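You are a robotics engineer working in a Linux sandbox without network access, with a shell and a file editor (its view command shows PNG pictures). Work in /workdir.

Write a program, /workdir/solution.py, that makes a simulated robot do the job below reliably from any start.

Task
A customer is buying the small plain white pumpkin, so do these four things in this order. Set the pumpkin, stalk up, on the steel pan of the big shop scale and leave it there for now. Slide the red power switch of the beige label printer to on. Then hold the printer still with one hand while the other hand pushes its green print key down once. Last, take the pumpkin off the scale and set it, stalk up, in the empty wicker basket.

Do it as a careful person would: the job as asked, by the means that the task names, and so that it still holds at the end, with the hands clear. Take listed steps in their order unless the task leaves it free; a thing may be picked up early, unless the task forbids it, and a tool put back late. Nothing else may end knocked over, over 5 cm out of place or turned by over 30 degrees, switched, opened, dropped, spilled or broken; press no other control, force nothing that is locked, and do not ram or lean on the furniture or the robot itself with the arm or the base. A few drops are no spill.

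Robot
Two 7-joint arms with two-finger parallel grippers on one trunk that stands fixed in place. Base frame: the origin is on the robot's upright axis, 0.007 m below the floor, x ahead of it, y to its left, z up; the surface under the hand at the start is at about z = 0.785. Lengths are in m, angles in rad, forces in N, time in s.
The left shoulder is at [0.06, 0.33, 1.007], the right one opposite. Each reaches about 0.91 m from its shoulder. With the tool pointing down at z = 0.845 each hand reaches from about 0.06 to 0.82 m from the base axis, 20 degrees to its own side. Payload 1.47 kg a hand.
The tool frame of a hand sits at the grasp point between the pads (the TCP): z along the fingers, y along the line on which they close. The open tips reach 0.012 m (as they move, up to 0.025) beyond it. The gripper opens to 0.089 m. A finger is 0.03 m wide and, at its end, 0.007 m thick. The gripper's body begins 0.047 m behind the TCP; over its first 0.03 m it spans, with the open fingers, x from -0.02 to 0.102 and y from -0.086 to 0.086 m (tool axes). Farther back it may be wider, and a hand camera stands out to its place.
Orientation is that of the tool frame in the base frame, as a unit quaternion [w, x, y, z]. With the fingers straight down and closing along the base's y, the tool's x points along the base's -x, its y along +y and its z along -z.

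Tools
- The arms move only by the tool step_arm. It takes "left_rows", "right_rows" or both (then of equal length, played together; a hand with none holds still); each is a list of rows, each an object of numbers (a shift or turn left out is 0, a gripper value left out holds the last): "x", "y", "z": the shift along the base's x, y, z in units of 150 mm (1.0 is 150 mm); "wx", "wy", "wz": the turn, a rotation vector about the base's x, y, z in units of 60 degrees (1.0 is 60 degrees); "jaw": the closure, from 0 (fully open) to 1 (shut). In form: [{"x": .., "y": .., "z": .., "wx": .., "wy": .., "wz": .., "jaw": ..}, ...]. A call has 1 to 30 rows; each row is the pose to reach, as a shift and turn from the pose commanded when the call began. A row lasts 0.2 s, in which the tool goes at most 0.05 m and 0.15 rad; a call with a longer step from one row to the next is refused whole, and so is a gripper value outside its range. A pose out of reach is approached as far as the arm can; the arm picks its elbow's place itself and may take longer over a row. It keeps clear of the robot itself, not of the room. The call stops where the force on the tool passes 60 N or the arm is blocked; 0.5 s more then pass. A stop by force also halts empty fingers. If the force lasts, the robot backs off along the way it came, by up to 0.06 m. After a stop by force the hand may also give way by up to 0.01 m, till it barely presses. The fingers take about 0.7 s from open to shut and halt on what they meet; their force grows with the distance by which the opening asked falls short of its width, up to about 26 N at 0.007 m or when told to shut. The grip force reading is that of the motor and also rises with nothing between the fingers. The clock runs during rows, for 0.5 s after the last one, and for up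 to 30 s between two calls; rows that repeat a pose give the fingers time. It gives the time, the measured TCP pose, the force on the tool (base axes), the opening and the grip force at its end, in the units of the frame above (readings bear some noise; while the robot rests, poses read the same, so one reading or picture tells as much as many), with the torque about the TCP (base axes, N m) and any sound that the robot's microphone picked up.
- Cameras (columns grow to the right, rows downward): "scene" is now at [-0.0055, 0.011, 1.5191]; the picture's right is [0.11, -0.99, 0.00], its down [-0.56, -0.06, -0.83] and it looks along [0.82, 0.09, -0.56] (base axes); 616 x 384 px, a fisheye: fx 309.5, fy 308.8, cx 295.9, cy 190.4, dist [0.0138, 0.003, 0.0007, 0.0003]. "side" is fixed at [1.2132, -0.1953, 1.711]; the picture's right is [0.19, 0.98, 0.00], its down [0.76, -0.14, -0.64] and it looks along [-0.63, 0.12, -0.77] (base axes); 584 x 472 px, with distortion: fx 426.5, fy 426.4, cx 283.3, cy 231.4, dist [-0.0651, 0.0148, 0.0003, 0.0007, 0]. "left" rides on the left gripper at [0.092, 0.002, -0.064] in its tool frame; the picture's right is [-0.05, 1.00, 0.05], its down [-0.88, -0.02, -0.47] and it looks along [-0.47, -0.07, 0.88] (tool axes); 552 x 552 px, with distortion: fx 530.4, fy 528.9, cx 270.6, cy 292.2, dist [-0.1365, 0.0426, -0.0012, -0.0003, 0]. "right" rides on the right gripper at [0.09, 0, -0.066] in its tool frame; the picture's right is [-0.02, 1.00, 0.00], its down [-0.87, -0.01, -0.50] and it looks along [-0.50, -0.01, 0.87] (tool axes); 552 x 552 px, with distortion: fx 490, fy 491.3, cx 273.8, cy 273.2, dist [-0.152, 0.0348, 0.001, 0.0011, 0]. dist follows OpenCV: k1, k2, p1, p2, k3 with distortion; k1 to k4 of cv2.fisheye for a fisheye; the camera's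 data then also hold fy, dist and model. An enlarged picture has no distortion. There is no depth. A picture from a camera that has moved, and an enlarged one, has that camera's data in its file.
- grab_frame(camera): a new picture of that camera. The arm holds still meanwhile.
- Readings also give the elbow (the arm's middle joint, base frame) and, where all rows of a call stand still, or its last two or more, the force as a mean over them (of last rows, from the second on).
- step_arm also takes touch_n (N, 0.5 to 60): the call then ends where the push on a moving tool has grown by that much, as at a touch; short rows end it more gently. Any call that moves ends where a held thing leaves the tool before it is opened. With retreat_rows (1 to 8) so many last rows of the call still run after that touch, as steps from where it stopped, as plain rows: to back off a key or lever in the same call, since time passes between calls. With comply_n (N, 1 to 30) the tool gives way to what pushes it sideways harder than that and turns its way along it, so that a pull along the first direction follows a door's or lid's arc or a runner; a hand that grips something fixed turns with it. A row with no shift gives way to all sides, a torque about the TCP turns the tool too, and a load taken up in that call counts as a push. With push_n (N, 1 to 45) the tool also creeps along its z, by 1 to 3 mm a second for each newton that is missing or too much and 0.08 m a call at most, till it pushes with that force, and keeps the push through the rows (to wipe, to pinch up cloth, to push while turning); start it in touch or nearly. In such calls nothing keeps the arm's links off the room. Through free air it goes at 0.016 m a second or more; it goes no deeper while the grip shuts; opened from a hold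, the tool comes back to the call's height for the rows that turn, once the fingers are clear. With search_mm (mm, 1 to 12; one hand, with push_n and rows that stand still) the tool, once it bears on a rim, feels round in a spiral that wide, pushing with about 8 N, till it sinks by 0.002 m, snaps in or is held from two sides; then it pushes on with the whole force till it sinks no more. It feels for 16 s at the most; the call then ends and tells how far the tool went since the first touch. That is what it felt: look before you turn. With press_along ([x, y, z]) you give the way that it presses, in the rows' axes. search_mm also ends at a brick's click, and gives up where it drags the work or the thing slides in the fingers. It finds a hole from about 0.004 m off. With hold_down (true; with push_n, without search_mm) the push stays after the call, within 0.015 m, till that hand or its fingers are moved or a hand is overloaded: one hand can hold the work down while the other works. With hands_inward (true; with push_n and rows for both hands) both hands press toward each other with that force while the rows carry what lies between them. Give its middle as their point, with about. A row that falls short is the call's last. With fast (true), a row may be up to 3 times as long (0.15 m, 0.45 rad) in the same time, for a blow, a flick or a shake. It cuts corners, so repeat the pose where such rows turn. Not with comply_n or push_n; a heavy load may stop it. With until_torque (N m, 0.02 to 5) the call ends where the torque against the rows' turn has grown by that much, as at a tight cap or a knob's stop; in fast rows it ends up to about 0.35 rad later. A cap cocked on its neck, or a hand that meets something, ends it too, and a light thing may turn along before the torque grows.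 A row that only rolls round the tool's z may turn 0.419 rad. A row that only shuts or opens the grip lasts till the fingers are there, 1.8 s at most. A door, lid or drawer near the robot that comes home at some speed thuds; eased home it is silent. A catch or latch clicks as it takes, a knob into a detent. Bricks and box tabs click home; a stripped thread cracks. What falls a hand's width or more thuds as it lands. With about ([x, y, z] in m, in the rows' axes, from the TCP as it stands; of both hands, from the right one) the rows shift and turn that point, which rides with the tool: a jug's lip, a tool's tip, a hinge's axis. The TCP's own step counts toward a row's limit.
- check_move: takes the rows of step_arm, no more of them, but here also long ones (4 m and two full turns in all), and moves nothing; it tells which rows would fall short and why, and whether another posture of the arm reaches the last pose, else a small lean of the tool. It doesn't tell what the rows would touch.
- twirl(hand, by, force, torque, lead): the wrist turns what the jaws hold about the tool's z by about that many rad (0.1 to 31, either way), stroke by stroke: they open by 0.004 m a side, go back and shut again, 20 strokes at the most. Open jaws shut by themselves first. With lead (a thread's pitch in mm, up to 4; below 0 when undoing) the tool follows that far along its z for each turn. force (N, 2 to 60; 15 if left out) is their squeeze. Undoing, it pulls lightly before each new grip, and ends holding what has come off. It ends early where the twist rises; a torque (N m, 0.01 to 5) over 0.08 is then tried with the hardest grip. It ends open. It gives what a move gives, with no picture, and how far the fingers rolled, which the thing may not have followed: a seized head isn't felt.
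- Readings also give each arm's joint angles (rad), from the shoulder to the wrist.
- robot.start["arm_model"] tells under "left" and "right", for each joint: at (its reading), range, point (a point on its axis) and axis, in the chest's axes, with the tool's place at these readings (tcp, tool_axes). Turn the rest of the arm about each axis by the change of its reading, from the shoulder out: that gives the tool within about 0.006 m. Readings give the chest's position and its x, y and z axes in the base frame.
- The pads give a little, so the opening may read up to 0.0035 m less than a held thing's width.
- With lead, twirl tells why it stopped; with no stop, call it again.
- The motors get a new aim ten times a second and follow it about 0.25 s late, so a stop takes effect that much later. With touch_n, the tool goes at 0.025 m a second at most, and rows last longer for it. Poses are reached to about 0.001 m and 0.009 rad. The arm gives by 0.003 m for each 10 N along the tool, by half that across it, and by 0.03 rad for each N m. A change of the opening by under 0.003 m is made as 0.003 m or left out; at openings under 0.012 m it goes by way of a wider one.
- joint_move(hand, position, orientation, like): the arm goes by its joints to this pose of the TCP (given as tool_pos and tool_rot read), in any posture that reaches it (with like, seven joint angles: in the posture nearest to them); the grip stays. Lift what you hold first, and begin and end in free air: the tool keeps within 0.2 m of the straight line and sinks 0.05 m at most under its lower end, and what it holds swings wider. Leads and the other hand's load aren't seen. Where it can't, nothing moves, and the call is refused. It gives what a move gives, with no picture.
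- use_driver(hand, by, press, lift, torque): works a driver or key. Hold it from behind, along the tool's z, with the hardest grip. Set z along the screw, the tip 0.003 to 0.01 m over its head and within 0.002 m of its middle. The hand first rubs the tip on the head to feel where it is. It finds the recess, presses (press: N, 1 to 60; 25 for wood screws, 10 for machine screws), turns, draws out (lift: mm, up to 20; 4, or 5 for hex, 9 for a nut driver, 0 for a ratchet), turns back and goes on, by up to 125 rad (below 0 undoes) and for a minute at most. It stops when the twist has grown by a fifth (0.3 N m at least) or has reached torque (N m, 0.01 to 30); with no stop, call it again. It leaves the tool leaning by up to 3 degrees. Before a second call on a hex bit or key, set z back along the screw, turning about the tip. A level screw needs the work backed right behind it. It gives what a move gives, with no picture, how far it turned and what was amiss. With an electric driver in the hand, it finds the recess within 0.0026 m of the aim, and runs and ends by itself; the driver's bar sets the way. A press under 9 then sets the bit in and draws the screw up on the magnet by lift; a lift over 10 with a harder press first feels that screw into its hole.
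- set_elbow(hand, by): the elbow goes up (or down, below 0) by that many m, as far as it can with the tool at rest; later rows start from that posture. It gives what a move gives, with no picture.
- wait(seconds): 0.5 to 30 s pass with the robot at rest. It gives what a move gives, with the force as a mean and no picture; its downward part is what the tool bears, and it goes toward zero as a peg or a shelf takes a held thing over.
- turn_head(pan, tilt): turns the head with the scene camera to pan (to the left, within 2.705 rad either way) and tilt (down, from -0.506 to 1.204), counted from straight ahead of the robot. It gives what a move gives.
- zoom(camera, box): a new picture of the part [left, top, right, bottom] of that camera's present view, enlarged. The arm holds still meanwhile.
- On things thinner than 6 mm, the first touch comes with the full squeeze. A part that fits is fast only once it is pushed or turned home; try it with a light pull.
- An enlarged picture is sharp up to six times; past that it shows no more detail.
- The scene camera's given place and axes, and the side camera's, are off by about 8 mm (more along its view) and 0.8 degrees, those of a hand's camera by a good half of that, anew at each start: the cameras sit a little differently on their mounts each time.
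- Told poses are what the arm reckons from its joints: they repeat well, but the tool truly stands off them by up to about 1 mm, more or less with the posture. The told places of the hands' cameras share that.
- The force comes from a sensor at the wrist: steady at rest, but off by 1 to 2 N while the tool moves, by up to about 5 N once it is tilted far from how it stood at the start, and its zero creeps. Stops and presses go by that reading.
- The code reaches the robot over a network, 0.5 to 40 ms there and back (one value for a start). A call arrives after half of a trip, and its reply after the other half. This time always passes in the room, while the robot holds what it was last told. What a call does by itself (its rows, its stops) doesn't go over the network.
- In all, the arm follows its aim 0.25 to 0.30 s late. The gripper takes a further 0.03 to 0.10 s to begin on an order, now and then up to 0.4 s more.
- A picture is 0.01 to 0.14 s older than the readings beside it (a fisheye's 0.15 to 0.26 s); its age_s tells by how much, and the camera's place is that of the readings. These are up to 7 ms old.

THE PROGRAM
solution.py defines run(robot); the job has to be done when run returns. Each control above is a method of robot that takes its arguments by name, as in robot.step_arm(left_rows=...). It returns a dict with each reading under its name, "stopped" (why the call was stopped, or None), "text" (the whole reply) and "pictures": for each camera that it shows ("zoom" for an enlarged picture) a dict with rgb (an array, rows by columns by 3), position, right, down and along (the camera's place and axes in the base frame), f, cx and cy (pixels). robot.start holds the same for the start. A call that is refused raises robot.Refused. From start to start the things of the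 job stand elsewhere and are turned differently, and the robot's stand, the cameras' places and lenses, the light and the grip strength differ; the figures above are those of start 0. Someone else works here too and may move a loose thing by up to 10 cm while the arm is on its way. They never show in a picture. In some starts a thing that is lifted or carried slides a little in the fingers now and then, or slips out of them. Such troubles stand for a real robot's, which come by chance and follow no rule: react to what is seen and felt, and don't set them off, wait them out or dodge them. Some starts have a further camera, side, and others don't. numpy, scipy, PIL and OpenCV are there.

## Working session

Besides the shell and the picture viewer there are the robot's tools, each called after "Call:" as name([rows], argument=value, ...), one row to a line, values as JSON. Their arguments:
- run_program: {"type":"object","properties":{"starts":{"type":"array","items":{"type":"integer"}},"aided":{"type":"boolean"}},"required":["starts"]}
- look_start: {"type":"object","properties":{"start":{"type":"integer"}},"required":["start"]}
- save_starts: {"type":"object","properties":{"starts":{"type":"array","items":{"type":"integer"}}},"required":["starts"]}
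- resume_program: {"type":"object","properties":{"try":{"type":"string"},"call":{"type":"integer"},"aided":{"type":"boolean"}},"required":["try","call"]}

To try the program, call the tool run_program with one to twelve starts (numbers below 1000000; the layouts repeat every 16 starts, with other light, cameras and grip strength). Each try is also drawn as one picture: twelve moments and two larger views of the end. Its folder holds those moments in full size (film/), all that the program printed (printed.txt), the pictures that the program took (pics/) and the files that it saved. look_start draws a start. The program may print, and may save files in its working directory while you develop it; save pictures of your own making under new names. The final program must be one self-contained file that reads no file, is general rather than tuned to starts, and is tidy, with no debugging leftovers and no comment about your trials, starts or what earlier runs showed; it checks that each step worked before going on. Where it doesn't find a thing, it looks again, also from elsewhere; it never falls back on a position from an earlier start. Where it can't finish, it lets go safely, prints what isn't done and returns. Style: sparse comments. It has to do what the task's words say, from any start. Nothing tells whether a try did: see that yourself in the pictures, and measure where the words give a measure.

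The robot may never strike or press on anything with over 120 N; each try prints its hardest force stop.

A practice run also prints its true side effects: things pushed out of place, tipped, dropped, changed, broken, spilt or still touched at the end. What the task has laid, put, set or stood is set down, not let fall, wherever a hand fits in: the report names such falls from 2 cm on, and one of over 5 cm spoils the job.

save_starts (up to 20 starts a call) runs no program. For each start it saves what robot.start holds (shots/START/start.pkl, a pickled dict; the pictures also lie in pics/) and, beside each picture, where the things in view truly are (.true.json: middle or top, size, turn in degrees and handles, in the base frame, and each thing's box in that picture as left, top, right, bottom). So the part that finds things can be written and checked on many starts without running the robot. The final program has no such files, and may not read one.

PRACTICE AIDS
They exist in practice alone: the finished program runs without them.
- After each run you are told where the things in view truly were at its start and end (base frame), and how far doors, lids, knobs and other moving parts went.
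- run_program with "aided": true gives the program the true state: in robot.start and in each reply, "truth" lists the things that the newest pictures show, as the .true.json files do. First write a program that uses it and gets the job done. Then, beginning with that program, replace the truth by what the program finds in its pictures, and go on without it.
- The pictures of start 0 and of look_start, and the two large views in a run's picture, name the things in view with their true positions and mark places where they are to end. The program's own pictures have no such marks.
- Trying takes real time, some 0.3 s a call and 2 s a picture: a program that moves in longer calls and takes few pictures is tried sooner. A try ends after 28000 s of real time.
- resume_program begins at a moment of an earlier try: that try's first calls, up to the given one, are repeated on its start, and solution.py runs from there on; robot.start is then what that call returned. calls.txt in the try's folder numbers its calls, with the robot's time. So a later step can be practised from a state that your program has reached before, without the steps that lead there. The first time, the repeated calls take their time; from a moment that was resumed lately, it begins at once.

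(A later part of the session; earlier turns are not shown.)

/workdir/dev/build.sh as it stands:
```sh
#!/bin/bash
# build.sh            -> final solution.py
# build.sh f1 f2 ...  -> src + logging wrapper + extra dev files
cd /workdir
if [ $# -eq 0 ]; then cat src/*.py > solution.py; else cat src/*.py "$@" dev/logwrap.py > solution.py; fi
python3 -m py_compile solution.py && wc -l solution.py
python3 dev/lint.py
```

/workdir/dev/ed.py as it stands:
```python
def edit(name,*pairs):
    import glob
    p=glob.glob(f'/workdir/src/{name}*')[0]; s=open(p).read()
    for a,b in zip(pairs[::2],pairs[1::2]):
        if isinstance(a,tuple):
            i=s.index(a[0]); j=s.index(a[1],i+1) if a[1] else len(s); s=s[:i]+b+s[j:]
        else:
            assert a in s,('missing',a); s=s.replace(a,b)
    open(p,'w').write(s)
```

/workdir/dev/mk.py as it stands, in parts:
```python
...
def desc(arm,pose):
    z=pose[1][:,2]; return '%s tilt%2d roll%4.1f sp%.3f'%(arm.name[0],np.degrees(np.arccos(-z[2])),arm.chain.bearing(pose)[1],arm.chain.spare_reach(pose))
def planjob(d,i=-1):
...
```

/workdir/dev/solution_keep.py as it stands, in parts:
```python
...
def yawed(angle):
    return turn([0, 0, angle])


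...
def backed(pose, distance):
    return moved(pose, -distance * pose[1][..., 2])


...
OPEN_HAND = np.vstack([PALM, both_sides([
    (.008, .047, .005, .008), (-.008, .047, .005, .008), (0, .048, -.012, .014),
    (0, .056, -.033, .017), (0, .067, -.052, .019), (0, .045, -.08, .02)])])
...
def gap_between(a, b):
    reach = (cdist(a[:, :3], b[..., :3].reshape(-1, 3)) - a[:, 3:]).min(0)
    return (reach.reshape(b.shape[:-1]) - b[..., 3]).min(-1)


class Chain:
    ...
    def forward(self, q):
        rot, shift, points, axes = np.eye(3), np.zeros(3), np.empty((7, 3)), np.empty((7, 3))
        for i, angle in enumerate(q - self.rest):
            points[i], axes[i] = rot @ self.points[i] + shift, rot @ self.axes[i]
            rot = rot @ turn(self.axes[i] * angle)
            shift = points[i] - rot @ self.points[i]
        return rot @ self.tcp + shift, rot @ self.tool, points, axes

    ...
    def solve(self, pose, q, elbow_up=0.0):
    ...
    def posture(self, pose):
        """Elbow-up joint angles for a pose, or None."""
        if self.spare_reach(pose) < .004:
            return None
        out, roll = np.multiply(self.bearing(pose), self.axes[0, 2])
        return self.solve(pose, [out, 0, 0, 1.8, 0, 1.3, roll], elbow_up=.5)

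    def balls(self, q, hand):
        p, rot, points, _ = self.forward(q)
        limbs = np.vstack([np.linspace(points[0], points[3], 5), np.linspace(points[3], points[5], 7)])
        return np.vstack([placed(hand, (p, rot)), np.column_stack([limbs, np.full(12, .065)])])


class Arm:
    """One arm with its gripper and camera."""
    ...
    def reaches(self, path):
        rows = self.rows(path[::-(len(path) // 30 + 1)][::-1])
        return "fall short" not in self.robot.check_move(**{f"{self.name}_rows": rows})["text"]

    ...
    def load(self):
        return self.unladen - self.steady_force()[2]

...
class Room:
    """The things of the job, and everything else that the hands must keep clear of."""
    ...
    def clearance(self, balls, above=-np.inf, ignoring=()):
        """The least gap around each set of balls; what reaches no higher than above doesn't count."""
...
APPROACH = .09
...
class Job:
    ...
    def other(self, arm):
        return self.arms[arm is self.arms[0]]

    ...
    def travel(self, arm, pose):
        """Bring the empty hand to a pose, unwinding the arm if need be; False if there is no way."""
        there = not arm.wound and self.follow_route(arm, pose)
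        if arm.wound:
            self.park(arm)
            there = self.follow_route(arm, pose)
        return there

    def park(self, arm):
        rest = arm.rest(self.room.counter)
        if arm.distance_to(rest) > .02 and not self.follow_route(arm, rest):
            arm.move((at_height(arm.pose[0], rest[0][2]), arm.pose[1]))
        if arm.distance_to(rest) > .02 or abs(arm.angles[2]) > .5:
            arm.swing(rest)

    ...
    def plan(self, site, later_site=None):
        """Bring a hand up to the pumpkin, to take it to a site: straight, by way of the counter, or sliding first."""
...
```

```bash
cd /workdir/dev; cat logwrap.py; cat resume.py; cat exp_drop.py; sed -n 345,380p ../runs/038_start781894/calls.txt | cut -c1-200
```

```text
import pickle as _pickle, time as _time, traceback as _tb, sys as _sys
np.set_printoptions(suppress=True, precision=4, linewidth=200)
_LOG = {'looks': []}
_SP = open('spool.pkl', 'wb')
def _spool(x):
    _pickle.dump(x, _SP); _SP.flush()
_keep = Arm.view_of
def _logged_keep(self, picture):
    if hasattr(self, 'lens_place'):
        f = _sys._getframe(2)
        r = {k: v for k, v in self.readings.items() if k not in ('pictures', 'arm_model', 'text')}
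        r['tag'] = f.f_back.f_code.co_name + '/' + f.f_code.co_name
        _LOG['looks'].append(_spool((self.name, picture, r)))
    return _keep(self, picture)
Arm.view_of = _logged_keep
_run = run
def run(robot):
    _LOG['start'] = dict(robot.start)
    try:
        _run(robot)
    except Exception:
        print(_tb.format_exc()[-1500:])
    finally:
        import os, resource
        print('peak MB', resource.getrusage(0).ru_maxrss // 1024, 'cpu %d' % _time.process_time(), file=open('mem.txt', 'w'))
        f = open('spool.pkl', 'rb'); _LOG['looks'] = [_pickle.load(f) for _ in _LOG['looks']]; os.remove('spool.pkl')
        _pickle.dump(_LOG, open('log.pkl', 'wb'))


_init = Job.__init__
def _resumed(self, robot):
    if robot.start['clock'] > 0:
        robot.start.update(robot.wait(seconds=.5))
        robot.start['pictures'] = {n: robot.grab_frame(camera=n)['pictures'][n] for n in ('left', 'right')}
    _init(self, robot)
Job.__init__ = _resumed


def run(robot):
    job = Job(robot); rng = np.random.default_rng(int(1e4 * robot.start['left_tool_pos'][0]) + _SEED); state = dict(drop=False)
    carry = Job.carry
    def truth():
        t = [t for t in robot.grab_frame(camera='scene').get('truth', []) if t.get('name') == 'white pumpkin']
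        return t and (t[0]['centre'][:2], round(t[0]['centre'][2] - job.room.counter, 3).item(), t[0]['tilt'])
    def dropping(self, arm, path):
        if not state['drop']:
            return carry(self, arm, path)
        state['drop'] = False
        fine = polyline([arm.pose] + path[1:-1], .01, .06); k = rng.integers(len(fine) // 6, len(fine))
        rows = arm.rows(polyline([arm.pose] + fine[1:k + 1:2], .021, .125))
        if len(rows) > 8:
            arm.move(*fine[1:k - 11:2], step=.021, turn_step=.125); rows = arm.rows(polyline([arm.pose] + fine[k - 10:k + 1:2], .025, .14))
        for r in rows[-3:]: r['jaw'] = 0
        arm.play(rows); at = arm.pose[0] - self.room.counter * UP
        arm.play([{'z': 0.0}] * 8)
        if arm.load() > 1.2:
            arm.jaw(1); print('stuck'); return carry(self, arm, [arm.pose] * 4 + fine[k::2] + path[-3:])
        self.note_place(arm)
        self.release(arm); self.park(arm); t = truth()
        print('DROP', at.round(2), '->', t); _p('DROP', at, t)
        return False
    Job.carry = dropping
    job.look_around()
    try:
        for step in [job.weigh, job.pack] * _ROUNDS:
            state['drop'] = True; step()
    except Trouble as e:
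        print('FAILED', e, truth())
    job.stand_clear()
_SEED, _ROUNDS = 0, 3
345 580.3 s step_arm
346 584.2 s step_arm
347 585.0 s step_arm
348 586.0 s wait
349 586.0 s grab_frame
350 592.4 s step_arm
351 594.4 s step_arm
352 595.1 s step_arm
353 598.5 s joint_move
354 604.5 s step_arm
355 605.9 s step_arm
356 607.9 s step_arm
357 607.9 s check_move
358 608.9 s step_arm
359 610.2 s step_arm
360 612.2 s step_arm
361 613.2 s wait
362 613.2 s grab_frame
363 616.0 s step_arm
364 620.6 s step_arm
365 621.8 s step_arm
366 623.7 s step_arm
367 625.0 s step_arm
368 626.4 s step_arm
369 627.8 s step_arm
370 632.7 s step_arm
371 635.3 s step_arm
372 637.2 s step_arm
373 638.6 s step_arm
374 640.0 s step_arm
375 644.9 s step_arm
376 646.8 s step_arm
377 647.6 s step_arm
378 649.0 s step_arm
379 650.3 s step_arm
380 651.5 s step_arm
```

```bash
cd /workdir/dev && cat > t_fore2.py <<'E'
from mk import *
import glob,sys
for d in sorted(glob.glob('../runs/03[5678]_*')):
    try: J=planjob(d,0)
    except Exception as e: print(d,e); continue
    L=pickle.load(open(d+'/log.pkl','rb')); out=[]
    for name,pic,r in L['looks']:
        if 'pick' in r['tag'] or 'poise' in r['tag']:
            arm=J.arms[name=='left']; ch=arm.chain; q=np.array(r[name+'_joint angles'])
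            p,rot,pts,_=ch.forward(q); pose=backed((p,rot),-.06 if 'pick' in r['tag'] else -.09)
            q1=ch.solve(pose,q); q2=ch.posture(pose)
            if q1 is None or q2 is None: out.append('none'); continue
            c=[J.room.clearance(ch.balls(x,OPEN_HAND)[-7:]) for x in (q1,q2)]
            out.append('%s j3 %.1f %.2f/%.2f'%(r['tag'][-4:],q[2],*c))
    print(d[8:],' | '.join(out))
E
python3 t_fore2.py 2>&1 | cut -c1-260
```

```text
035_start1000 pick j3 -0.2 0.14/0.14 | oise j3 0.9 0.16/0.16 | oise j3 0.8 0.19/0.19 | oise j3 -0.4 0.19/0.19 | oise j3 0.0 0.17/0.17 | pick j3 -0.8 0.16/0.17
035_start2001 pick j3 2.1 0.12/0.14 | oise j3 0.9 0.17/0.18 | oise j3 0.3 0.17/0.18 | oise j3 0.4 0.18/0.19 | oise j3 0.6 0.18/0.18 | pick j3 -0.2 0.17/0.16
035_start262750 pick j3 1.6 0.12/0.13 | pick j3 1.6 0.11/0.13 | oise j3 0.7 0.15/0.15 | oise j3 0.6 0.21/0.21 | oise j3 0.8 0.20/0.19 | oise j3 1.0 0.16/0.12 | pick j3 0.5 0.14/0.16
035_start269441 pick j3 2.0 0.13/0.14 | oise j3 0.7 0.14/0.14 | oise j3 0.7 0.21/0.21 | oise j3 -0.0 0.19/0.19 | oise j3 0.5 0.18/0.17 | pick j3 -0.5 0.16/0.16
035_start3002 pick j3 -0.2 0.14/0.14 | oise j3 -0.3 0.20/0.20 | oise j3 1.7 0.20/0.19 | oise j3 0.1 0.16/0.16 | oise j3 1.0 0.21/0.22 | pick j3 0.4 0.16/0.16
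035_start4003 pick j3 1.1 0.14/0.14 | oise j3 1.0 0.19/0.20 | oise j3 1.3 0.19/0.17 | oise j3 0.2 0.16/0.17 | oise j3 1.0 0.22/0.22 | pick j3 0.6 0.17/0.17
035_start489852 pick j3 2.0 0.08/0.13 | pick j3 0.2 0.12/0.12 | oise j3 0.3 0.20/0.20 | oise j3 0.4 0.16/0.15 | oise j3 0.6 0.15/0.15 | oise j3 0.8 0.22/0.21 | pick j3 0.6 0.17/0.17
035_start5004 pick j3 2.4 0.12/0.12 | oise j3 0.7 0.20/0.20 | oise j3 0.4 0.16/0.16 | oise j3 0.5 0.16/0.16 | oise j3 1.0 0.22/0.21 | pick j3 0.5 0.17/0.17
035_start53 pick j3 0.6 0.09/0.12 | oise j3 0.3 0.17/0.18 | oise j3 0.3 0.17/0.17 | oise j3 0.2 0.18/0.18 | oise j3 -0.1 0.20/0.20 | pick j3 0.3 0.16/0.17
035_start682111 pick j3 1.5 0.13/0.15 | oise j3 0.4 0.19/0.18 | oise j3 0.4 0.14/0.14 | oise j3 0.8 0.18/0.18 | oise j3 0.0 0.14/0.14 | pick j3 0.5 0.17/0.17
035_start815261 pick j3 -0.3 0.14/0.14 | pick j3 0.4 0.18/0.18 | oise j3 1.3 0.15/0.14 | oise j3 0.9 0.21/0.21 | oise j3 1.1 0.20/0.20 | oise j3 0.6 0.16/0.16 | pick j3 0.3 0.18/0.18
035_start882779 pick j3 -0.7 0.14/0.14 | oise j3 -0.9 0.18/0.18 | oise j3 1.1 0.16/0.16 | oise j3 0.3 0.15/0.15 | oise j3 0.4 0.20/0.20 | pick j3 -0.1 0.18/0.18
036_start120416 pick j3 -0.3 0.14/0.14 | pick j3 -0.4 0.13/0.13 | oise j3 0.6 0.08/0.09 | oise j3 1.0 0.21/0.21 | oise j3 -0.4 0.17/0.17 | oise j3 0.8 0.13/0.13 | pick j3 -0.7 0.17/0.17
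036_start262750 pick j3 1.6 0.12/0.13 | pick j3 1.5 0.10/0.13 | oise j3 0.7 0.15/0.15 | oise j3 0.6 0.21/0.21 | oise j3 0.8 0.20/0.20 | oise j3 1.0 0.16/0.11 | pick j3 0.5 0.14/0.16
036_start345681 pick j3 2.0 0.12/0.13 | pick j3 0.5 0.12/0.11 | pick j3 0.3 0.11/0.09 | oise j3 0.7 0.14/0.14 | oise j3 0.7 0.21/0.21 | oise j3 -0.1 0.19/0.19 | oise j3 0.5 0.18/0.17 | pick j3 -0.6 0.17/0.17
036_start37 pick j3 0.5 0.10/0.12 | oise j3 0.3 0.17/0.17 | oise j3 0.4 0.17/0.17 | oise j3 0.3 0.18/0.18 | oise j3 -0.1 0.19/0.19 | pick j3 0.3 0.16/0.16
036_start456787 pick j3 1.3 0.14/0.14 | oise j3 1.0 0.19/0.20 | oise j3 1.3 0.19/0.17 | oise j3 0.1 0.16/0.16 | oise j3 0.9 0.21/0.22 | pick j3 0.8 0.15/0.18
036_start678900 pick j3 -0.1 0.13/0.13 | oise j3 -0.2 0.20/0.20 | oise j3 0.7 0.18/0.17 | oise j3 0.1 0.17/0.17 | oise j3 0.7 0.21/0.21 | pick j3 0.4 0.18/0.18
036_start815261 pick j3 -0.3 0.14/0.14 | pick j3 -0.5 0.14/0.14 | oise j3 1.3 0.15/0.14 | oise j3 0.1 0.21/0.21 | oise j3 0.6 0.20/0.20 | oise j3 0.7 0.16/0.16 | pick j3 0.4 0.18/0.18
036_start901234 pick j3 1.8 0.08/0.11 | oise j3 1.1 0.18/0.20 | oise j3 1.2 0.16/0.14 | oise j3 0.2 0.14/0.14 | oise j3 0.8 0.23/0.22 | pick j3 0.3 0.18/0.18
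037_start136652 pick j3 2.0 0.08/0.13 | oise j3 0.3 0.20/0.20 | oise j3 0.4 0.16/0.16 | oise j3 0.2 0.15/0.15 | oise j3 0.8 0.22/0.21 | pick j3 0.7 0.15/0.16
037_start218506 pick j3 -0.6 0.14/0.14 | oise j3 -1.0 0.20/0.19 | oise j3 1.4 0.18/0.16 | oise j3 0.1 0.16/0.16 | oise j3 1.0 0.21/0.22 | pick j3 0.4 0.18/0.18 | pick j3 0.0 0.09/0.09
037_start222904 pick j3 -0.1 0.14/0.14 | oise j3 0.9 0.16/0.16 | oise j3 0.8 0.19/0.20 | oise j3 -0.4 0.19/0.19 | oise j3 0.0 0.17/0.17 | pick j3 -0.7 0.17/0.17
037_start268169 pick j3 1.9 0.12/0.13 | oise j3 0.6 0.16/0.16 | oise j3 0.6 0.21/0.21 | oise j3 1.2 0.15/0.19 | oise j3 -0.4 0.21/0.22 | pick j3 -0.8 0.16/0.16
037_start280998 pick j3 0.0 0.14/0.14 | oise j3 0.8 0.21/0.21 | oise j3 0.6 0.18/0.17 | oise j3 0.1 0.18/0.18 | oise j3 0.2 0.21/0.21 | pick j3 0.1 0.14/0.14
037_start322525 pick j3 -0.5 0.14/0.14 | oise j3 1.3 0.15/0.14 | oise j3 0.1 0.21/0.21 | oise j3 0.7 0.20/0.20 | oise j3 0.7 0.15/0.16 | pick j3 0.4 0.17/0.17
037_start357735 pick j3 0.7 0.11/0.12 | oise j3 0.8 0.20/0.20 | oise j3 1.1 0.20/0.18 | oise j3 0.6 0.18/0.19 | oise j3 0.4 0.22/0.22 | pick j3 0.3 0.16/0.16
037_start515374 pick j3 1.6 0.12/0.13 | oise j3 0.8 0.15/0.15 | oise j3 0.6 0.21/0.21 | oise j3 0.8 0.20/0.20 | oise j3 1.0 0.16/0.12 | pick j3 0.5 0.14/0.17
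037_start601007 pick j3 1.5 0.12/0.15 | oise j3 0.4 0.18/0.18 | oise j3 0.8 0.14/0.14 | oise j3 0.8 0.18/0.18 | oise j3 0.9 0.16/0.14 | pick j3 0.7 0.16/0.16
037_start657033 pick j3 1.9 0.13/0.13 | oise j3 0.9 0.16/0.16 | oise j3 0.7 0.15/0.15 | oise j3 0.7 0.15/0.15 | oise j3 1.1 0.21/0.21 | oise j3 1.2 0.15/0.19 | oise j3 0.0 0.22/0.22 | pick j3 -0.3 0.16/0.16
037_start853925 pick j3 1.1 0.08/0.06 | oise j3 0.3 0.17/0.17 | oise j3 0.8 0.00/0.01 | oise j3 0.7 -0.01/-0.01 | oise j3 -0.1 0.19/0.19 | pick j3 0.5 0.09/0.07
037_start878523 pick j3 0.0 0.14/0.14 | oise j3 0.3 0.18/0.18 | oise j3 1.1 0.16/0.16 | oise j3 0.4 0.15/0.15 | oise j3 1.0 0.21/0.21 | pick j3 0.6 0.18/0.18
038_start116674 pick j3 1.0 0.11/0.10 | oise j3 1.1 0.18/0.20 | oise j3 1.2 0.16/0.14 | oise j3 -0.1 0.15/0.15 | oise j3 1.0 0.20/0.20 | pick j3 0.5 0.18/0.18
038_start212769 pick j3 2.1 0.12/0.12 | pick j3 2.3 0.10/0.10 | oise j3 0.9 0.14/0.14 | oise j3 0.7 0.21/0.21 | oise j3 -0.2 0.20/0.20 | oise j3 -0.0 0.17/0.17 | pick j3 -0.6 0.16/0.16
038_start285850 pick j3 -0.4 0.14/0.14 | oise j3 -0.1 0.20/0.20 | oise j3 1.7 0.21/0.19 | oise j3 -1.5 0.13/0.18 | oise j3 0.2 0.22/0.22 | pick j3 -0.1 0.16/0.16
038_start330787 pick j3 1.0 0.14/0.14 | oise j3 1.0 0.19/0.20 | oise j3 1.3 0.19/0.17 | oise j3 -0.4 0.17/0.17 | oise j3 0.7 0.22/0.22 | pick j3 0.8 0.16/0.17
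038_start464252 pick j3 2.0 0.10/0.13 | pick j3 0.3 0.11/0.11 | oise j3 0.7 0.20/0.20 | oise j3 1.1 0.18/0.16 | oise j3 0.9 0.18/0.10 | oise j3 0.5 0.21/0.21 | pick j3 0.2 0.16/0.16
038_start713093 pick j3 0.6 0.09/0.12 | pick j3 0.4 0.12/0.13 | oise j3 0.3 0.17/0.17 | oise j3 0.8 0.17/0.17 | oise j3 1.2 0.20/0.21 | oise j3 -0.1 0.19/0.19 | pick j3 0.8 0.16/0.16
038_start781894 pick j3 0.0 0.14/0.14 | oise j3 0.8 0.21/0.21 | oise j3 0.6 0.18/0.18 | oise j3 1.2 0.20/0.19 | oise j3 -0.1 0.21/0.21 | pick j3 -0.0 0.16/0.16 | pick j3 -0.2 0.16/0.16 | pick j3 0.8 0.11/0.11 | pick j3 0.8 0.15/0.16 | pick j3 0.7 0.10/0.11
038_start795515 pick j3 0.1 0.14/0.14 | oise j3 0.2 0.18/0.18 | oise j3 1.1 0.16/0.16 | oise j3 0.1 0.13/0.13 | oise j3 -0.4 0.18/0.20 | pick j3 -0.8 0.18/0.18
038_start870032 pick j3 -0.3 0.14/0.14 | oise j3 1.3 0.14/0.14 | oise j3 0.1 0.21/0.21 | oise j3 -1.1 0.16/0.18 | oise j3 0.7 0.14/0.14 | pick j3 0.6 0.16/0.16 | pick j3 0.6 0.17/0.16
038_start929943 pick j3 0.6 0.12/0.12 | oise j3 0.7 0.20/0.20 | oise j3 0.9 0.19/0.18 | oise j3 1.2 0.20/0.19 | oise j3 0.0 0.22/0.22 | pick j3 2.5 0.17/0.16
038_start960047 pick j3 1.5 0.13/0.14 | oise j3 0.3 0.18/0.17 | oise j3 0.8 0.14/0.14 | oise j3 1.1 0.15/0.20 | oise j3 0.2 0.11/0.10 | pick j3 1.0 0.08/0.13
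038_start985300 pick j3 -0.3 0.13/0.13 | oise j3 0.2 0.21/0.20 | oise j3 0.7 0.18/0.17 | oise j3 1.2 0.20/0.18 | oise j3 0.0 0.22/0.22 | pick j3 -0.0 0.18/0.17 | pick j3 0.1 0.18/0.19 | pick j3 0.1 0.19/0.19
```

```bash
cd /workdir/dev && cat > t_fore3.py <<'E'
from mk import *
d='../runs/038_start781894'
J=planjob(d,4); L=pickle.load(open(d+'/log.pkl','rb'))
r=[r for n,p,r in L['looks'] if 'pick' in r['tag']][4]
arm=J.arms[0]; ch=arm.chain; q=np.array(r['right_joint angles']); print(q)
J.park=lambda a:None; J.travel=lambda a,p:True; Arm.reaches=lambda s,p:True
arm,grip,path=J.plan(J.righting_site); print(arm.name,grip.lean,path[-1][0])
for q in (q,ch.posture(path[0])):
  for pose in path[::3]+[path[-1],backed(path[-1],.08)]:
    q=ch.solve(pose,q); print(np.round(pose[0],3),np.round(q,2),round(J.room.clearance(ch.balls(q,OPEN_HAND)[-7:]),3))
E
python3 t_fore3.py 2>&1 | cut -c1-260
```

```text
[-0.246  0.883  0.85   1.307 -0.262  1.504 -0.293]
right -30 [ 0.3756 -0.065   0.8263]
[ 0.548 -0.095  0.818] [-0.27  0.89  0.84  1.49 -0.28  1.34 -0.27] 0.137
[ 0.535 -0.093  0.924] [-0.28  0.76  0.93  1.39 -0.23  1.57 -0.31] 0.231
[ 0.495 -0.086  0.936] [-0.28  0.7   0.99  1.46 -0.28  1.64 -0.48] 0.255
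[ 0.455 -0.079  0.929] [-0.28  0.66  1.06  1.58 -0.33  1.65 -0.64] 0.252
[ 0.415 -0.072  0.92 ] [-0.29  0.62  1.14  1.71 -0.39  1.63 -0.79] 0.242
[ 0.376 -0.065  0.911] [-0.3   0.57  1.23  1.85 -0.45  1.6  -0.93] 0.229
[ 0.376 -0.065  0.906] [-0.49  0.55  1.33  1.96 -0.38  1.45 -1.06] 0.236
[ 0.376 -0.065  0.905] [-0.74  0.61  1.47  2.07 -0.28  1.28 -1.25] 0.229
[ 0.376 -0.065  0.9  ] [-0.89  0.76  1.51  2.15 -0.23  1.17 -1.42] 0.202
[ 0.376 -0.065  0.9  ] [-0.96  0.96  1.49  2.18 -0.18  1.13 -1.58] 0.148
[ 0.376 -0.065  0.9  ] [-0.99  1.16  1.44  2.16 -0.12  1.14 -1.73] 0.089
[ 0.376 -0.065  0.894] [-0.99  1.36  1.36  2.11 -0.07  1.2  -1.88] 0.028
[ 0.376 -0.065  0.826] [-0.93  1.49  1.21  2.03 -0.11  1.21 -2.01] -0.011
[ 0.376 -0.065  0.826] [-0.93  1.49  1.21  2.03 -0.11  1.21 -2.01] -0.011
[ 0.43  -0.122  0.838] [-0.94  1.48  1.23  1.81 -0.09  1.43 -2.02] -0.051
[ 0.548 -0.095  0.818] [ 0.32  0.69  0.01  1.49  0.3   1.34 -0.64] 0.142
[ 0.535 -0.093  0.924] [ 0.32  0.56  0.02  1.39  0.26  1.58 -0.64] 0.247
[ 0.495 -0.086  0.936] [ 0.37  0.48  0.06  1.47  0.16  1.62 -0.8 ] 0.261
[ 0.455 -0.079  0.929] [ 0.42  0.41  0.11  1.59  0.07  1.59 -0.97] 0.254
[ 0.415 -0.072  0.92 ] [ 0.47  0.33  0.17  1.73 -0.01  1.55 -1.12] 0.241
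[ 0.376 -0.065  0.911] [ 0.52  0.25  0.23  1.87 -0.09  1.49 -1.26] 0.228
[ 0.376 -0.065  0.906] [ 0.45  0.19  0.22  1.97  0.04  1.37 -1.42] 0.236
[ 0.376 -0.065  0.905] [ 0.35  0.12  0.21  2.08  0.26  1.27 -1.7 ] 0.244
[ 0.376 -0.065  0.9  ] [ 0.27  0.13  0.18  2.13  0.49  1.26 -2.01] 0.221
[ 0.376 -0.065  0.9  ] [ 0.19  0.19  0.15  2.13  0.69  1.35 -2.28] 0.197
[ 0.376 -0.065  0.9  ] [ 0.11  0.31  0.14  2.09  0.83  1.5  -2.5 ] 0.156
[ 0.376 -0.065  0.894] [ 0.04  0.48  0.14  2.03  0.92  1.66 -2.67] 0.101
[ 0.376 -0.065  0.826] [ 0.03  0.71  0.15  1.95  0.91  1.64 -2.81] 0.055
[ 0.376 -0.065  0.826] [ 0.03  0.71  0.15  1.95  0.91  1.64 -2.81] 0.055
[ 0.43  -0.122  0.838] [-0.05  0.79  0.1   1.74  0.83  1.8  -2.76] 0.018
```

View /workdir/runs/037_start853925/sky.png

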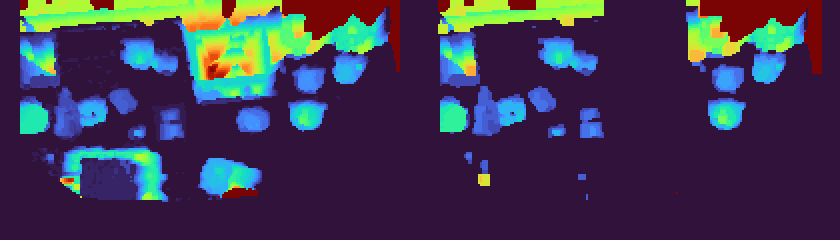

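```bash
cd /workdir/dev && python3 - <<'E'
from ed import edit
edit('1','''    def jaw(self, closure):''','''    def raise_elbow(self):
        with suppress(self.robot.Refused):
            self.readings.update(self.robot.set_elbow(hand=self.name, by=.3))

    def jaw(self, closure):''')
edit('4','''        return gap_between(balls, other) > .01 and self.clearance(balls[-5:]) > .01
''','''        return gap_between(balls, other) > .01 and self.clearance(balls[-5:]) > .01

    def spares_forearm(self, chain, q, path):
        """Whether the forearm, low behind a level hand, has room along a path from q and as the hand draws back."""
        for pose in [*path, backed(path[-2], APPROACH)]:
            q = None if q is None else chain.solve(pose, q)
            if pose[1][2, 2] > -.65 and (q is None or self.clearance(chain.balls(q, OPEN_HAND)[-7:]) < .04):
                return False
        return True
''','''        total[a, g] = np.inf
''','''        total[a, g] = total[a, :, p] = np.inf
''')
edit('5','''        return None if arm.chain.posture(end) is None else [*path, pose, end]
''','''        path += [pose, end]
        roomy = self.room.spares_forearm(arm.chain, arm.chain.posture(start), path)
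        return path if roomy and arm.chain.posture(end) is not None else None

    def come_up(self, arm, path):
        """Bring the hand before the start of a path; False if the arm couldn't follow it from there."""
        self.park(self.other(arm))
        if not self.travel(arm, backed(path[0], APPROACH)):
            return False
        if not self.room.spares_forearm(arm.chain, arm.angles, path):
            arm.raise_elbow()
        return self.room.spares_forearm(arm.chain, arm.angles, path) and arm.reaches(path)
''','''                if path:
                    self.park(self.other(arm))
                    if self.travel(arm, backed(path[0], APPROACH)) and arm.reaches(path):
                        return arm, grip, path
''','''                if path and self.come_up(arm, path):
                    return arm, grip, path
''')
E
cd .. && dev/build.sh dev/trace.py dev/resume.py && cd dev && cat > t_fore4.py <<'E'
from mk import *
import glob,time
cp=Job.carry_path
for d in sorted(glob.glob('../runs/03[0-8]_*')):
    try: L=pickle.load(open(d+'/log.pkl','rb')); n=len(L['plans'])
    except Exception as e: continue
    for i in range(n):
        t=L['plans'][i][0]['things']['pumpkin']
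        if 'axes' not in t or t['axes'][2,2]>.8: continue
        J=planjob(d,i); J.room.balked=getattr(J.room,'balked',[]); c=[0]
        def cc(self,*a): c[0]+=1; return cp(self,*a)
        Job.carry_path=cc; J.come_up=lambda a,p:True; t0=time.time()
        try:
            arm,g,path=J.plan(J.righting_site)
            print(d[8:],i,'tilt %d'%np.degrees(J.things['pumpkin'].tilt),'tried',c[0],arm.name,getattr(g,'lean','SLIDE'),'cost %.1f'%g.cost,path[-1][0].round(2),desc(arm,path[-1]),'%.1fs'%(time.time()-t0))
        except Trouble as e: print(d,i,e)
E
python3 t_fore4.py
```

```text
1667 solution.py
030_start46 0 tilt 170 tried 1 right SLIDE cost 0.0 [ 0.44 -0.26  0.83] r tilt 0 roll-0.2 sp0.336 7.6s
030_start46 1 tilt 171 tried 14 right 22 cost 9.9 [ 0.52 -0.3   0.84] r tilt64 roll 1.7 sp0.298 4.6s
031_start46 0 tilt 170 tried 1 right SLIDE cost 0.0 [ 0.44 -0.26  0.83] r tilt 0 roll 0.2 sp0.336 7.5s
031_start46 1 tilt 170 tried 1 right -30 cost 9.5 [ 0.45 -0.36  0.83] r tilt73 roll 2.1 sp0.251 1.2s
031_start46 2 tilt 170 tried 2 right 26 cost 2.5 [ 0.45 -0.36  0.84] r tilt78 roll 2.2 sp0.229 1.0s
031_start46 3 tilt 46 tried 3 right 22 cost 9.9 [ 0.44 -0.36  0.83] r tilt39 roll-0.6 sp0.296 1.6s
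038_start781894 3 tilt 170 tried 1 left 0 cost 5.8 [ 0.55 -0.15  0.83] l tilt83 roll-1.4 sp0.104 1.2s
038_start781894 4 tilt 170 tried 1 right -30 cost 11.1 [ 0.38 -0.07  0.83] r tilt81 roll-2.2 sp0.202 1.1s
```

```bash
cd /workdir/dev && cat > t_fore5.py <<'E'
from mk import *
import glob,time
cp=Job.carry_path; sf=Room.spares_forearm
down=planjob('../runs/038_start781894',4).things['pumpkin'].axes
rng=np.random.default_rng(0)
for d in sorted(glob.glob('../runs/038_*')):
    J=planjob(d,0); J.come_up=lambda a,p:True
    bare=[b for b in J.room.bare if abs(b[1])<.3 and b[0]<.7]
    for k in range(2):
        J.things['pumpkin']=replace(J.things['pumpkin'],foot=bare[rng.integers(len(bare))],axes=yawed(rng.uniform(0,6.28))@down)
        s='%s s%.2f %s'%(d[17:],J.things['pumpkin'].size,J.things['pumpkin'].foot[:2].round(2))
        for f in (lambda *a:True, sf):
            c=[0]
            def cc(self,*a): c[0]+=1; return cp(self,*a)
            Job.carry_path=cc; Room.spares_forearm=f
            try:
                arm,g,path=J.plan(J.righting_site)
                s+=' | %d %s c%.1f %s %s'%(c[0],getattr(g,'lean','SLIDE'),g.cost,path[-1][0][:2].round(2),desc(arm,path[-1])[:17])
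            except Trouble as e: s+=' | FAIL %d'%c[0]
        print(s,flush=True)
E
python3 t_fore5.py
```

```text
116674 s0.97 [ 0.48 -0.02] | 4 -10 c2.0 [ 0.45 -0.08] l tilt65 roll 1.5 | 4 -10 c2.0 [ 0.45 -0.08] l tilt65 roll 1.5
116674 s0.97 [ 0.48 -0.02] | 1 0 c0.0 [ 0.48 -0.02] r tilt10 roll-0.5 | 1 0 c0.0 [ 0.48 -0.02] r tilt10 roll-0.5
212769 s0.94 [ 0.44 -0.12] | 1 0 c1.0 [ 0.5 -0.1] l tilt76 roll-1.4 | 1 0 c1.0 [ 0.5 -0.1] l tilt76 roll-1.4
212769 s0.94 [ 0.39 -0.26] | 1 -10 c1.1 [ 0.55 -0.05] r tilt75 roll-1.4 | 5 10 c0.8 [ 0.45 -0.2 ] l tilt83 roll-1.4
285850 s0.93 [0.34 0.02] | 1 -10 c1.1 [ 0.4  -0.01] r tilt75 roll 1.6 | 1 -10 c1.1 [ 0.4  -0.01] r tilt75 roll 1.6
285850 s0.93 [0.34 0.02] | 1 -30 c1.5 [0.75 0.21] l tilt81 roll 1.5 | 3 -10 c0.1 [0.34 0.03] l tilt11 roll-0.8
330787 s0.95 [ 0.53 -0.12] | 1 -10 c1.1 [ 0.5  -0.25] r tilt75 roll-1.8 | 1 -10 c1.1 [ 0.5  -0.25] r tilt75 roll-1.8
330787 s0.95 [ 0.53 -0.17] | 4 0 c0.2 [ 0.49 -0.31] r tilt18 roll-1.2 | 4 0 c0.2 [ 0.49 -0.31] r tilt18 roll-1.2
464252 s0.94 [ 0.39 -0.26] | 1 16 c1.1 [ 0.44 -0.25] l tilt82 roll-1.3 | 3 0 c1.0 [ 0.42 -0.38] r tilt76 roll 2.2
464252 s0.94 [ 0.39 -0.26] | 3 10 c0.8 [ 0.45 -0.25] l tilt83 roll-1.4 | 3 10 c0.8 [ 0.45 -0.25] l tilt83 roll-1.4
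713093 s0.94 [0.39 0.12] | 2 -30 c1.5 [ 0.41 -0.31] r tilt81 roll-2.3 | 2 -30 c1.5 [ 0.41 -0.31] r tilt81 roll-2.3
713093 s0.94 [0.53 0.02] | 1 0 c1.0 [0.53 0.04] r tilt76 roll-1.3 | 6 10 c1.3 [0.5  0.03] r tilt75 roll-1.7
781894 s1.03 [ 0.58 -0.26] | 1 -30 c7.8 [ 0.49 -0.11] r tilt73 roll-2.1 | 4 -30 c8.7 [ 0.54 -0.27] r tilt63 roll 1.4
781894 s1.03 [ 0.39 -0.22] | 1 26 c2.5 [ 0.44 -0.1 ] r tilt78 roll-2.1 | 1 26 c2.5 [ 0.44 -0.1 ] r tilt78 roll-2.1
795515 s0.98 [ 0.44 -0.17] | 1 0 c0.5 [ 0.5  -0.15] l tilt84 roll-1.5 | 20 0 c0.0 [ 0.44 -0.17] r tilt10 roll-0.4
795515 s0.98 [ 0.48 -0.22] | 2 0 c1.0 [ 0.55 -0.15] l tilt76 roll-1.4 | 2 0 c1.0 [ 0.55 -0.15] l tilt76 roll-1.4
870032 s1.03 [ 0.53 -0.26] | 1 -30 c9.2 [ 0.5  -0.45] r tilt73 roll 1.8 | 3 -30 c10.2 [ 0.51 -0.46] r tilt63 roll 1.5
870032 s1.03 [ 0.53 -0.26] | 1 -30 c9.2 [ 0.5  -0.45] r tilt73 roll 1.8 | 3 -30 c10.2 [ 0.51 -0.46] r tilt63 roll 1.5
929943 s1.03 [ 0.48 -0.22] | 5 10 c7.7 [0.47 0.01] l tilt75 roll 1.8 | 7 26 c2.0 [ 0.49 -0.22] r tilt29 roll-1.6
929943 s1.03 [ 0.53 -0.12] | 1 30 c5.6 [0.44 0.15] r tilt86 roll-1.4 | 7 26 c2.0 [ 0.53 -0.02] r tilt30 roll-0.3
960047 s1.04 [ 0.53 -0.22] | 1 SLIDE c0.4 [ 0.48 -0.22] r tilt17 roll-0.9 | 1 SLIDE c0.4 [ 0.48 -0.22] r tilt17 roll-0.9
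960047 s1.04 [ 0.53 -0.22] | 1 SLIDE c0.4 [ 0.48 -0.22] r tilt17 roll 1.1 | 1 SLIDE c0.4 [ 0.48 -0.22] r tilt17 roll 1.1
985300 s0.93 [ 0.53 -0.12] | 1 0 c1.0 [ 0.55 -0.1 ] l tilt76 roll-1.4 | 4 10 c1.3 [ 0.54 -0.09] l tilt75 roll-1.5
985300 s0.93 [ 0.48 -0.12] | 2 -30 c2.0 [ 0.45 -0.07] r tilt73 roll-1.8 | 2 -30 c2.0 [ 0.45 -0.07] r tilt73 roll-1.8
```

Call:
resume_program(try="038_start781894", call=349)

```text
start 781894: the program ran to its end; ended at 1130 s after 312 calls; force stops 0; side effects: none; picture: runs/040_start781894/film.png
truly, at the start (base frame, m): white pumpkin middle [0.275, -0.325, 0.815], turned -92.0 degrees; shop scale pan top [0.87, -0.114, 0.891], turned -96.0 degrees; power switch of the label printer middle [0.401, 0.128, 0.869], slid to 0.0 (shut 0.0, open 0.016); label printer middle [0.426, 0.068, 0.821], turned -112.0 degrees; print key middle [0.373, 0.057, 0.868], slid to -0.0 (shut 0.0, open 0.004); basket top [0.417, 0.455, 0.791], turned -92.0 degrees; lid of the label printer middle [0.476, 0.049, 0.865], turned to -0.0 degrees (shut 0.0, open 105.0); shop scale tare button middle [0.696, -0.157, 0.849], slid to -0.0 (shut 0.0, open 0.002); onion squash middle [0.503, -0.409, 0.85], turned 71.0 degrees; order card middle [0.603, 0.049, 0.783], turned -107.0 degrees
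truly, at the end (base frame, m): white pumpkin middle [0.439, 0.392, 0.823], turned -160.0 degrees; shop scale pan top [0.87, -0.114, 0.891], turned -96.0 degrees; power switch of the label printer middle [0.395, 0.113, 0.869], slid to 0.0164 (shut 0.0, open 0.016); label printer middle [0.426, 0.068, 0.821], turned -112.0 degrees; print key middle [0.373, 0.057, 0.868], slid to -0.0 (shut 0.0, open 0.004); basket top [0.417, 0.455, 0.791], turned -92.0 degrees; wicker basket middle [0.417, 0.455, 0.845], turned -92.0 degrees
truly, parts that move: power switch of the label printer slides from 0 (shut) to 16 (open) mm: 0 at the start, 0 to 16.4 on the way, 16.4 at the end; print key slides from 0 (shut) to 4 (open) mm: -0 at the start, -0 to 4.1 on the way, -0 at the end; lid of the label printer turns from 0 (shut) to 105 (open) degrees: -0 at the start, -0 to -0 on the way, -0 at the end; shop scale tare button slides from 0 (shut) to 2 (open) mm: -0 at the start, -0 to -0 on the way, -0 at the end; lid of the ink pad turns from 0 (shut) to 180 (open) degrees: 180 at the start, 180 to 180 on the way, 180 at the end
Done.
```

```bash
cd /workdir; grep -n "PLAN\|PICK\|SEE pumpkin\|STOP" runs/040_start781894/trace.txt | cut -c1-200; grep -n "set_elbow" runs/040_start781894/calls.txt; grep -c spares_forearm src/*.py
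```

```text
23:SEE pumpkin [ 0.5526 -0.0888  0.7831] t169 yaw -34 size 1.025 fit 1.00
33:PLAN left lean 26 tilt 45 grasp [ 0.5473 -0.0856  0.8244] side -1 to [ 0.4781 -0.2143  0.8244] endtilt 45 top 0.919
43:PICK True lean 26 tilt 45 side -1 size 1.025 w/s 0.0843 off(tool) [  7.3  -7.5 -10. ] grip 27.7
65:SEE pumpkin [ 0.4841 -0.2187  0.7831] t170 yaw -19 size 1.030 fit 1.00
72:PLAN right lean 26 tilt 33 grasp [ 0.4776 -0.2194  0.822 ] side 1 to [ 0.5305 -0.2378  0.8292] endtilt 71 top 0.884
82:PICK True lean 26 tilt 33 side 1 size 1.030 w/s 0.0838 off(tool) [ -3.8   7.9 -10.6] grip 28.2
111:SEE pumpkin [ 0.4808 -0.2253  0.7831] t0 yaw -99 size 1.026 fit 0.98
114:SEE pumpkin [ 0.4809 -0.2255  0.7831] t0 yaw -99 size 1.029 fit 1.00
117:PLAN right lean 26 tilt 25 grasp [ 0.481  -0.2253  0.8162] side -1 to [ 0.8198 -0.1777  0.9237] endtilt 25 top 0.971
127:PICK True lean 26 tilt 25 side -1 size 1.029 w/s 0.0835 off(tool) [ -0.3  -6.8 -13.2] grip 27.6
152:SEE pumpkin [ 0.8184 -0.1779  0.8903] t0 yaw -174 size 1.029 fit 0.97
204:SEE pumpkin [ 0.8184 -0.1778  0.8901] t0 yaw -174 size 1.029 fit 0.97
207:PLAN right lean 26 tilt 31 grasp [ 0.817  -0.1729  0.9268] side 1 to [0.4383 0.3987 0.829 ] endtilt 31 top 0.989
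217:PICK True lean 26 tilt 31 side 1 size 1.029 w/s 0.0840 off(tool) [ 3.6  5.9 -8.1] grip 27.4
247:SEE pumpkin [0.4395 0.3948 0.7921] t0 yaw -160 size 1.029 fit 0.89
424:424 697.2 s set_elbow
src/1_core.py:0
src/2_survey.py:0
src/3_things.py:0
src/4_room.py:1
src/5_job.py:3
```

```bash
cd /workdir/dev && cat > t_fore6.py <<'E'
from mk import *
import glob,time,sys
cp=Job.carry_path
down=planjob('../runs/038_start781894',4).things['pumpkin'].axes
rng=np.random.default_rng(int(sys.argv[2]))
last=[None,0]
def cc(self,arm,grip,goal): last[0]=goal; last[1]+=1; return cp(self,arm,grip,goal)
Job.carry_path=cc
for d in sorted(glob.glob('../runs/%s_*'%sys.argv[1])):
    J=planjob(d,0); J.come_up=lambda a,p:True
    bare=[b for b in J.room.bare if abs(b[1])<.3 and b[0]<.7]
    for k in range(2):
        J.things['pumpkin']=replace(J.things['pumpkin'],foot=bare[rng.integers(len(bare))]+[*rng.uniform(-.02,.02,2),0],axes=yawed(rng.uniform(0,6.28))@down)
        s='%s s%.2f %s'%(d[17:],J.things['pumpkin'].size,J.things['pumpkin'].foot[:2].round(2))
        for step in range(4):
            last[1]=0
            try:
                arm,g,path=J.plan(J.righting_site)
                s+=' | %d %s c%.1f %s %s'%(last[1],getattr(g,'lean','SLIDE'),g.cost,path[-1][0][:2].round(2),desc(arm,path[-1])[:8])
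            except Trouble as e: s+=' | FAIL'; break
            if last[0].tilt<2: s+=' OK'; break
            J.things['pumpkin']=last[0]
        print(s,flush=True)
E
(python3 t_fore6.py 038 0 > o1.txt 2>&1 &  python3 t_fore6.py 037 1 > o2.txt 2>&1; wait); cat o1.txt o2.txt
```

```text
116674 s0.97 [ 0.49 -0.03] | 7 16 c1.6 [0.45 0.02] r tilt74 OK
116674 s0.97 [ 0.46 -0.01] | 3 22 c1.5 [0.46 0.02] r tilt80 OK
212769 s0.94 [ 0.49 -0.07] | 2 0 c1.0 [ 0.53 -0.  ] r tilt76 OK
212769 s0.94 [ 0.54 -0.24] | 4 10 c1.3 [ 0.53 -0.16] r tilt75 OK
285850 s0.93 [0.32 0.03] | 1 0 c0.0 [0.34 0.03] l tilt10 | 2 0 c2.0 [0.4  0.04] l tilt66 OK
285850 s0.93 [0.35 0.03] | 1 0 c2.0 [0.41 0.02] r tilt66 OK
330787 s0.95 [ 0.51 -0.28] | 1 -20 c1.4 [ 0.53 -0.37] r tilt75 OK
330787 s0.95 [ 0.54 -0.26] | 1 -10 c2.0 [0.36 0.04] l tilt65 OK
464252 s0.94 [ 0.41 -0.24] | 1 0 c1.0 [ 0.42 -0.38] r tilt76 OK
464252 s0.94 [ 0.39 -0.26] | 16 0 c0.0 [ 0.39 -0.27] l tilt10 | 2 10 c0.8 [ 0.45 -0.25] l tilt83 OK
713093 s0.94 [0.54 0.03] | 1 0 c1.0 [0.53 0.04] r tilt76 OK
713093 s0.94 [0.34 0.14] | 2 -20 c1.4 [0.55 0.03] r tilt75 OK
781894 s1.03 [ 0.49 -0.22] | 13 33 c13.4 [ 0.49 -0.1 ] r tilt75 OK
781894 s1.03 [ 0.43 -0.22] | 4 26 c3.1 [ 0.53 -0.24] r tilt70 OK
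795515 s0.98 [ 0.49 -0.23] | 1 -20 c1.4 [ 0.5  -0.11] r tilt75 OK
795515 s0.98 [ 0.5  -0.27] | 12 30 c7.0 [ 0.51 -0.18] l tilt76 OK
870032 s1.03 [ 0.53 -0.28] | 1 16 c8.2 [ 0.53 -0.21] r tilt64 OK
870032 s1.03 [ 0.54 -0.27] | 1 26 c2.6 [ 0.5  -0.22] r tilt78 OK
929943 s1.03 [ 0.52 -0.18] | 6 16 c6.0 [0.45 0.07] r tilt74 OK
929943 s1.03 [0.48 0.13] | 1 26 c2.0 [0.48 0.07] l tilt29 | 3 22 c3.9 [0.54 0.03] r tilt80 OK
960047 s1.04 [ 0.53 -0.23] | 1 SLIDE c0.4 [ 0.48 -0.22] r tilt17 | 1 26 c4.6 [ 0.47 -0.26] r tilt70 OK
960047 s1.04 [ 0.55 -0.22] | 7 26 c3.5 [ 0.48 -0.31] l tilt29 | 5 30 c5.8 [ 0.52 -0.22] l tilt86 OK
985300 s0.93 [ 0.34 -0.12] | 1 -10 c1.1 [ 0.46 -0.12] l tilt75 OK
985300 s0.93 [ 0.45 -0.12] | 1 0 c0.5 [ 0.5 -0.1] l tilt84 OK
Traceback (most recent call last):
  File "/workdir/dev/t_fore6.py", line 13, in <module>
    J.things['pumpkin']=replace(J.things['pumpkin'],foot=bare[rng.integers(len(bare))]+[*rng.uniform(-.02,.02,2),0],axes=yawed(rng.uniform(0,6.28))@down)
                                                              ~~~~~~~~~~~~^^^^^^^^^^^
  File "numpy/random/_generator.pyx", line 677, in numpy.random._generator.Generator.integers
  File "numpy/random/_bounded_integers.pyx", line 1334, in numpy.random._bounded_integers._rand_int64
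ValueError: high <= 0
```

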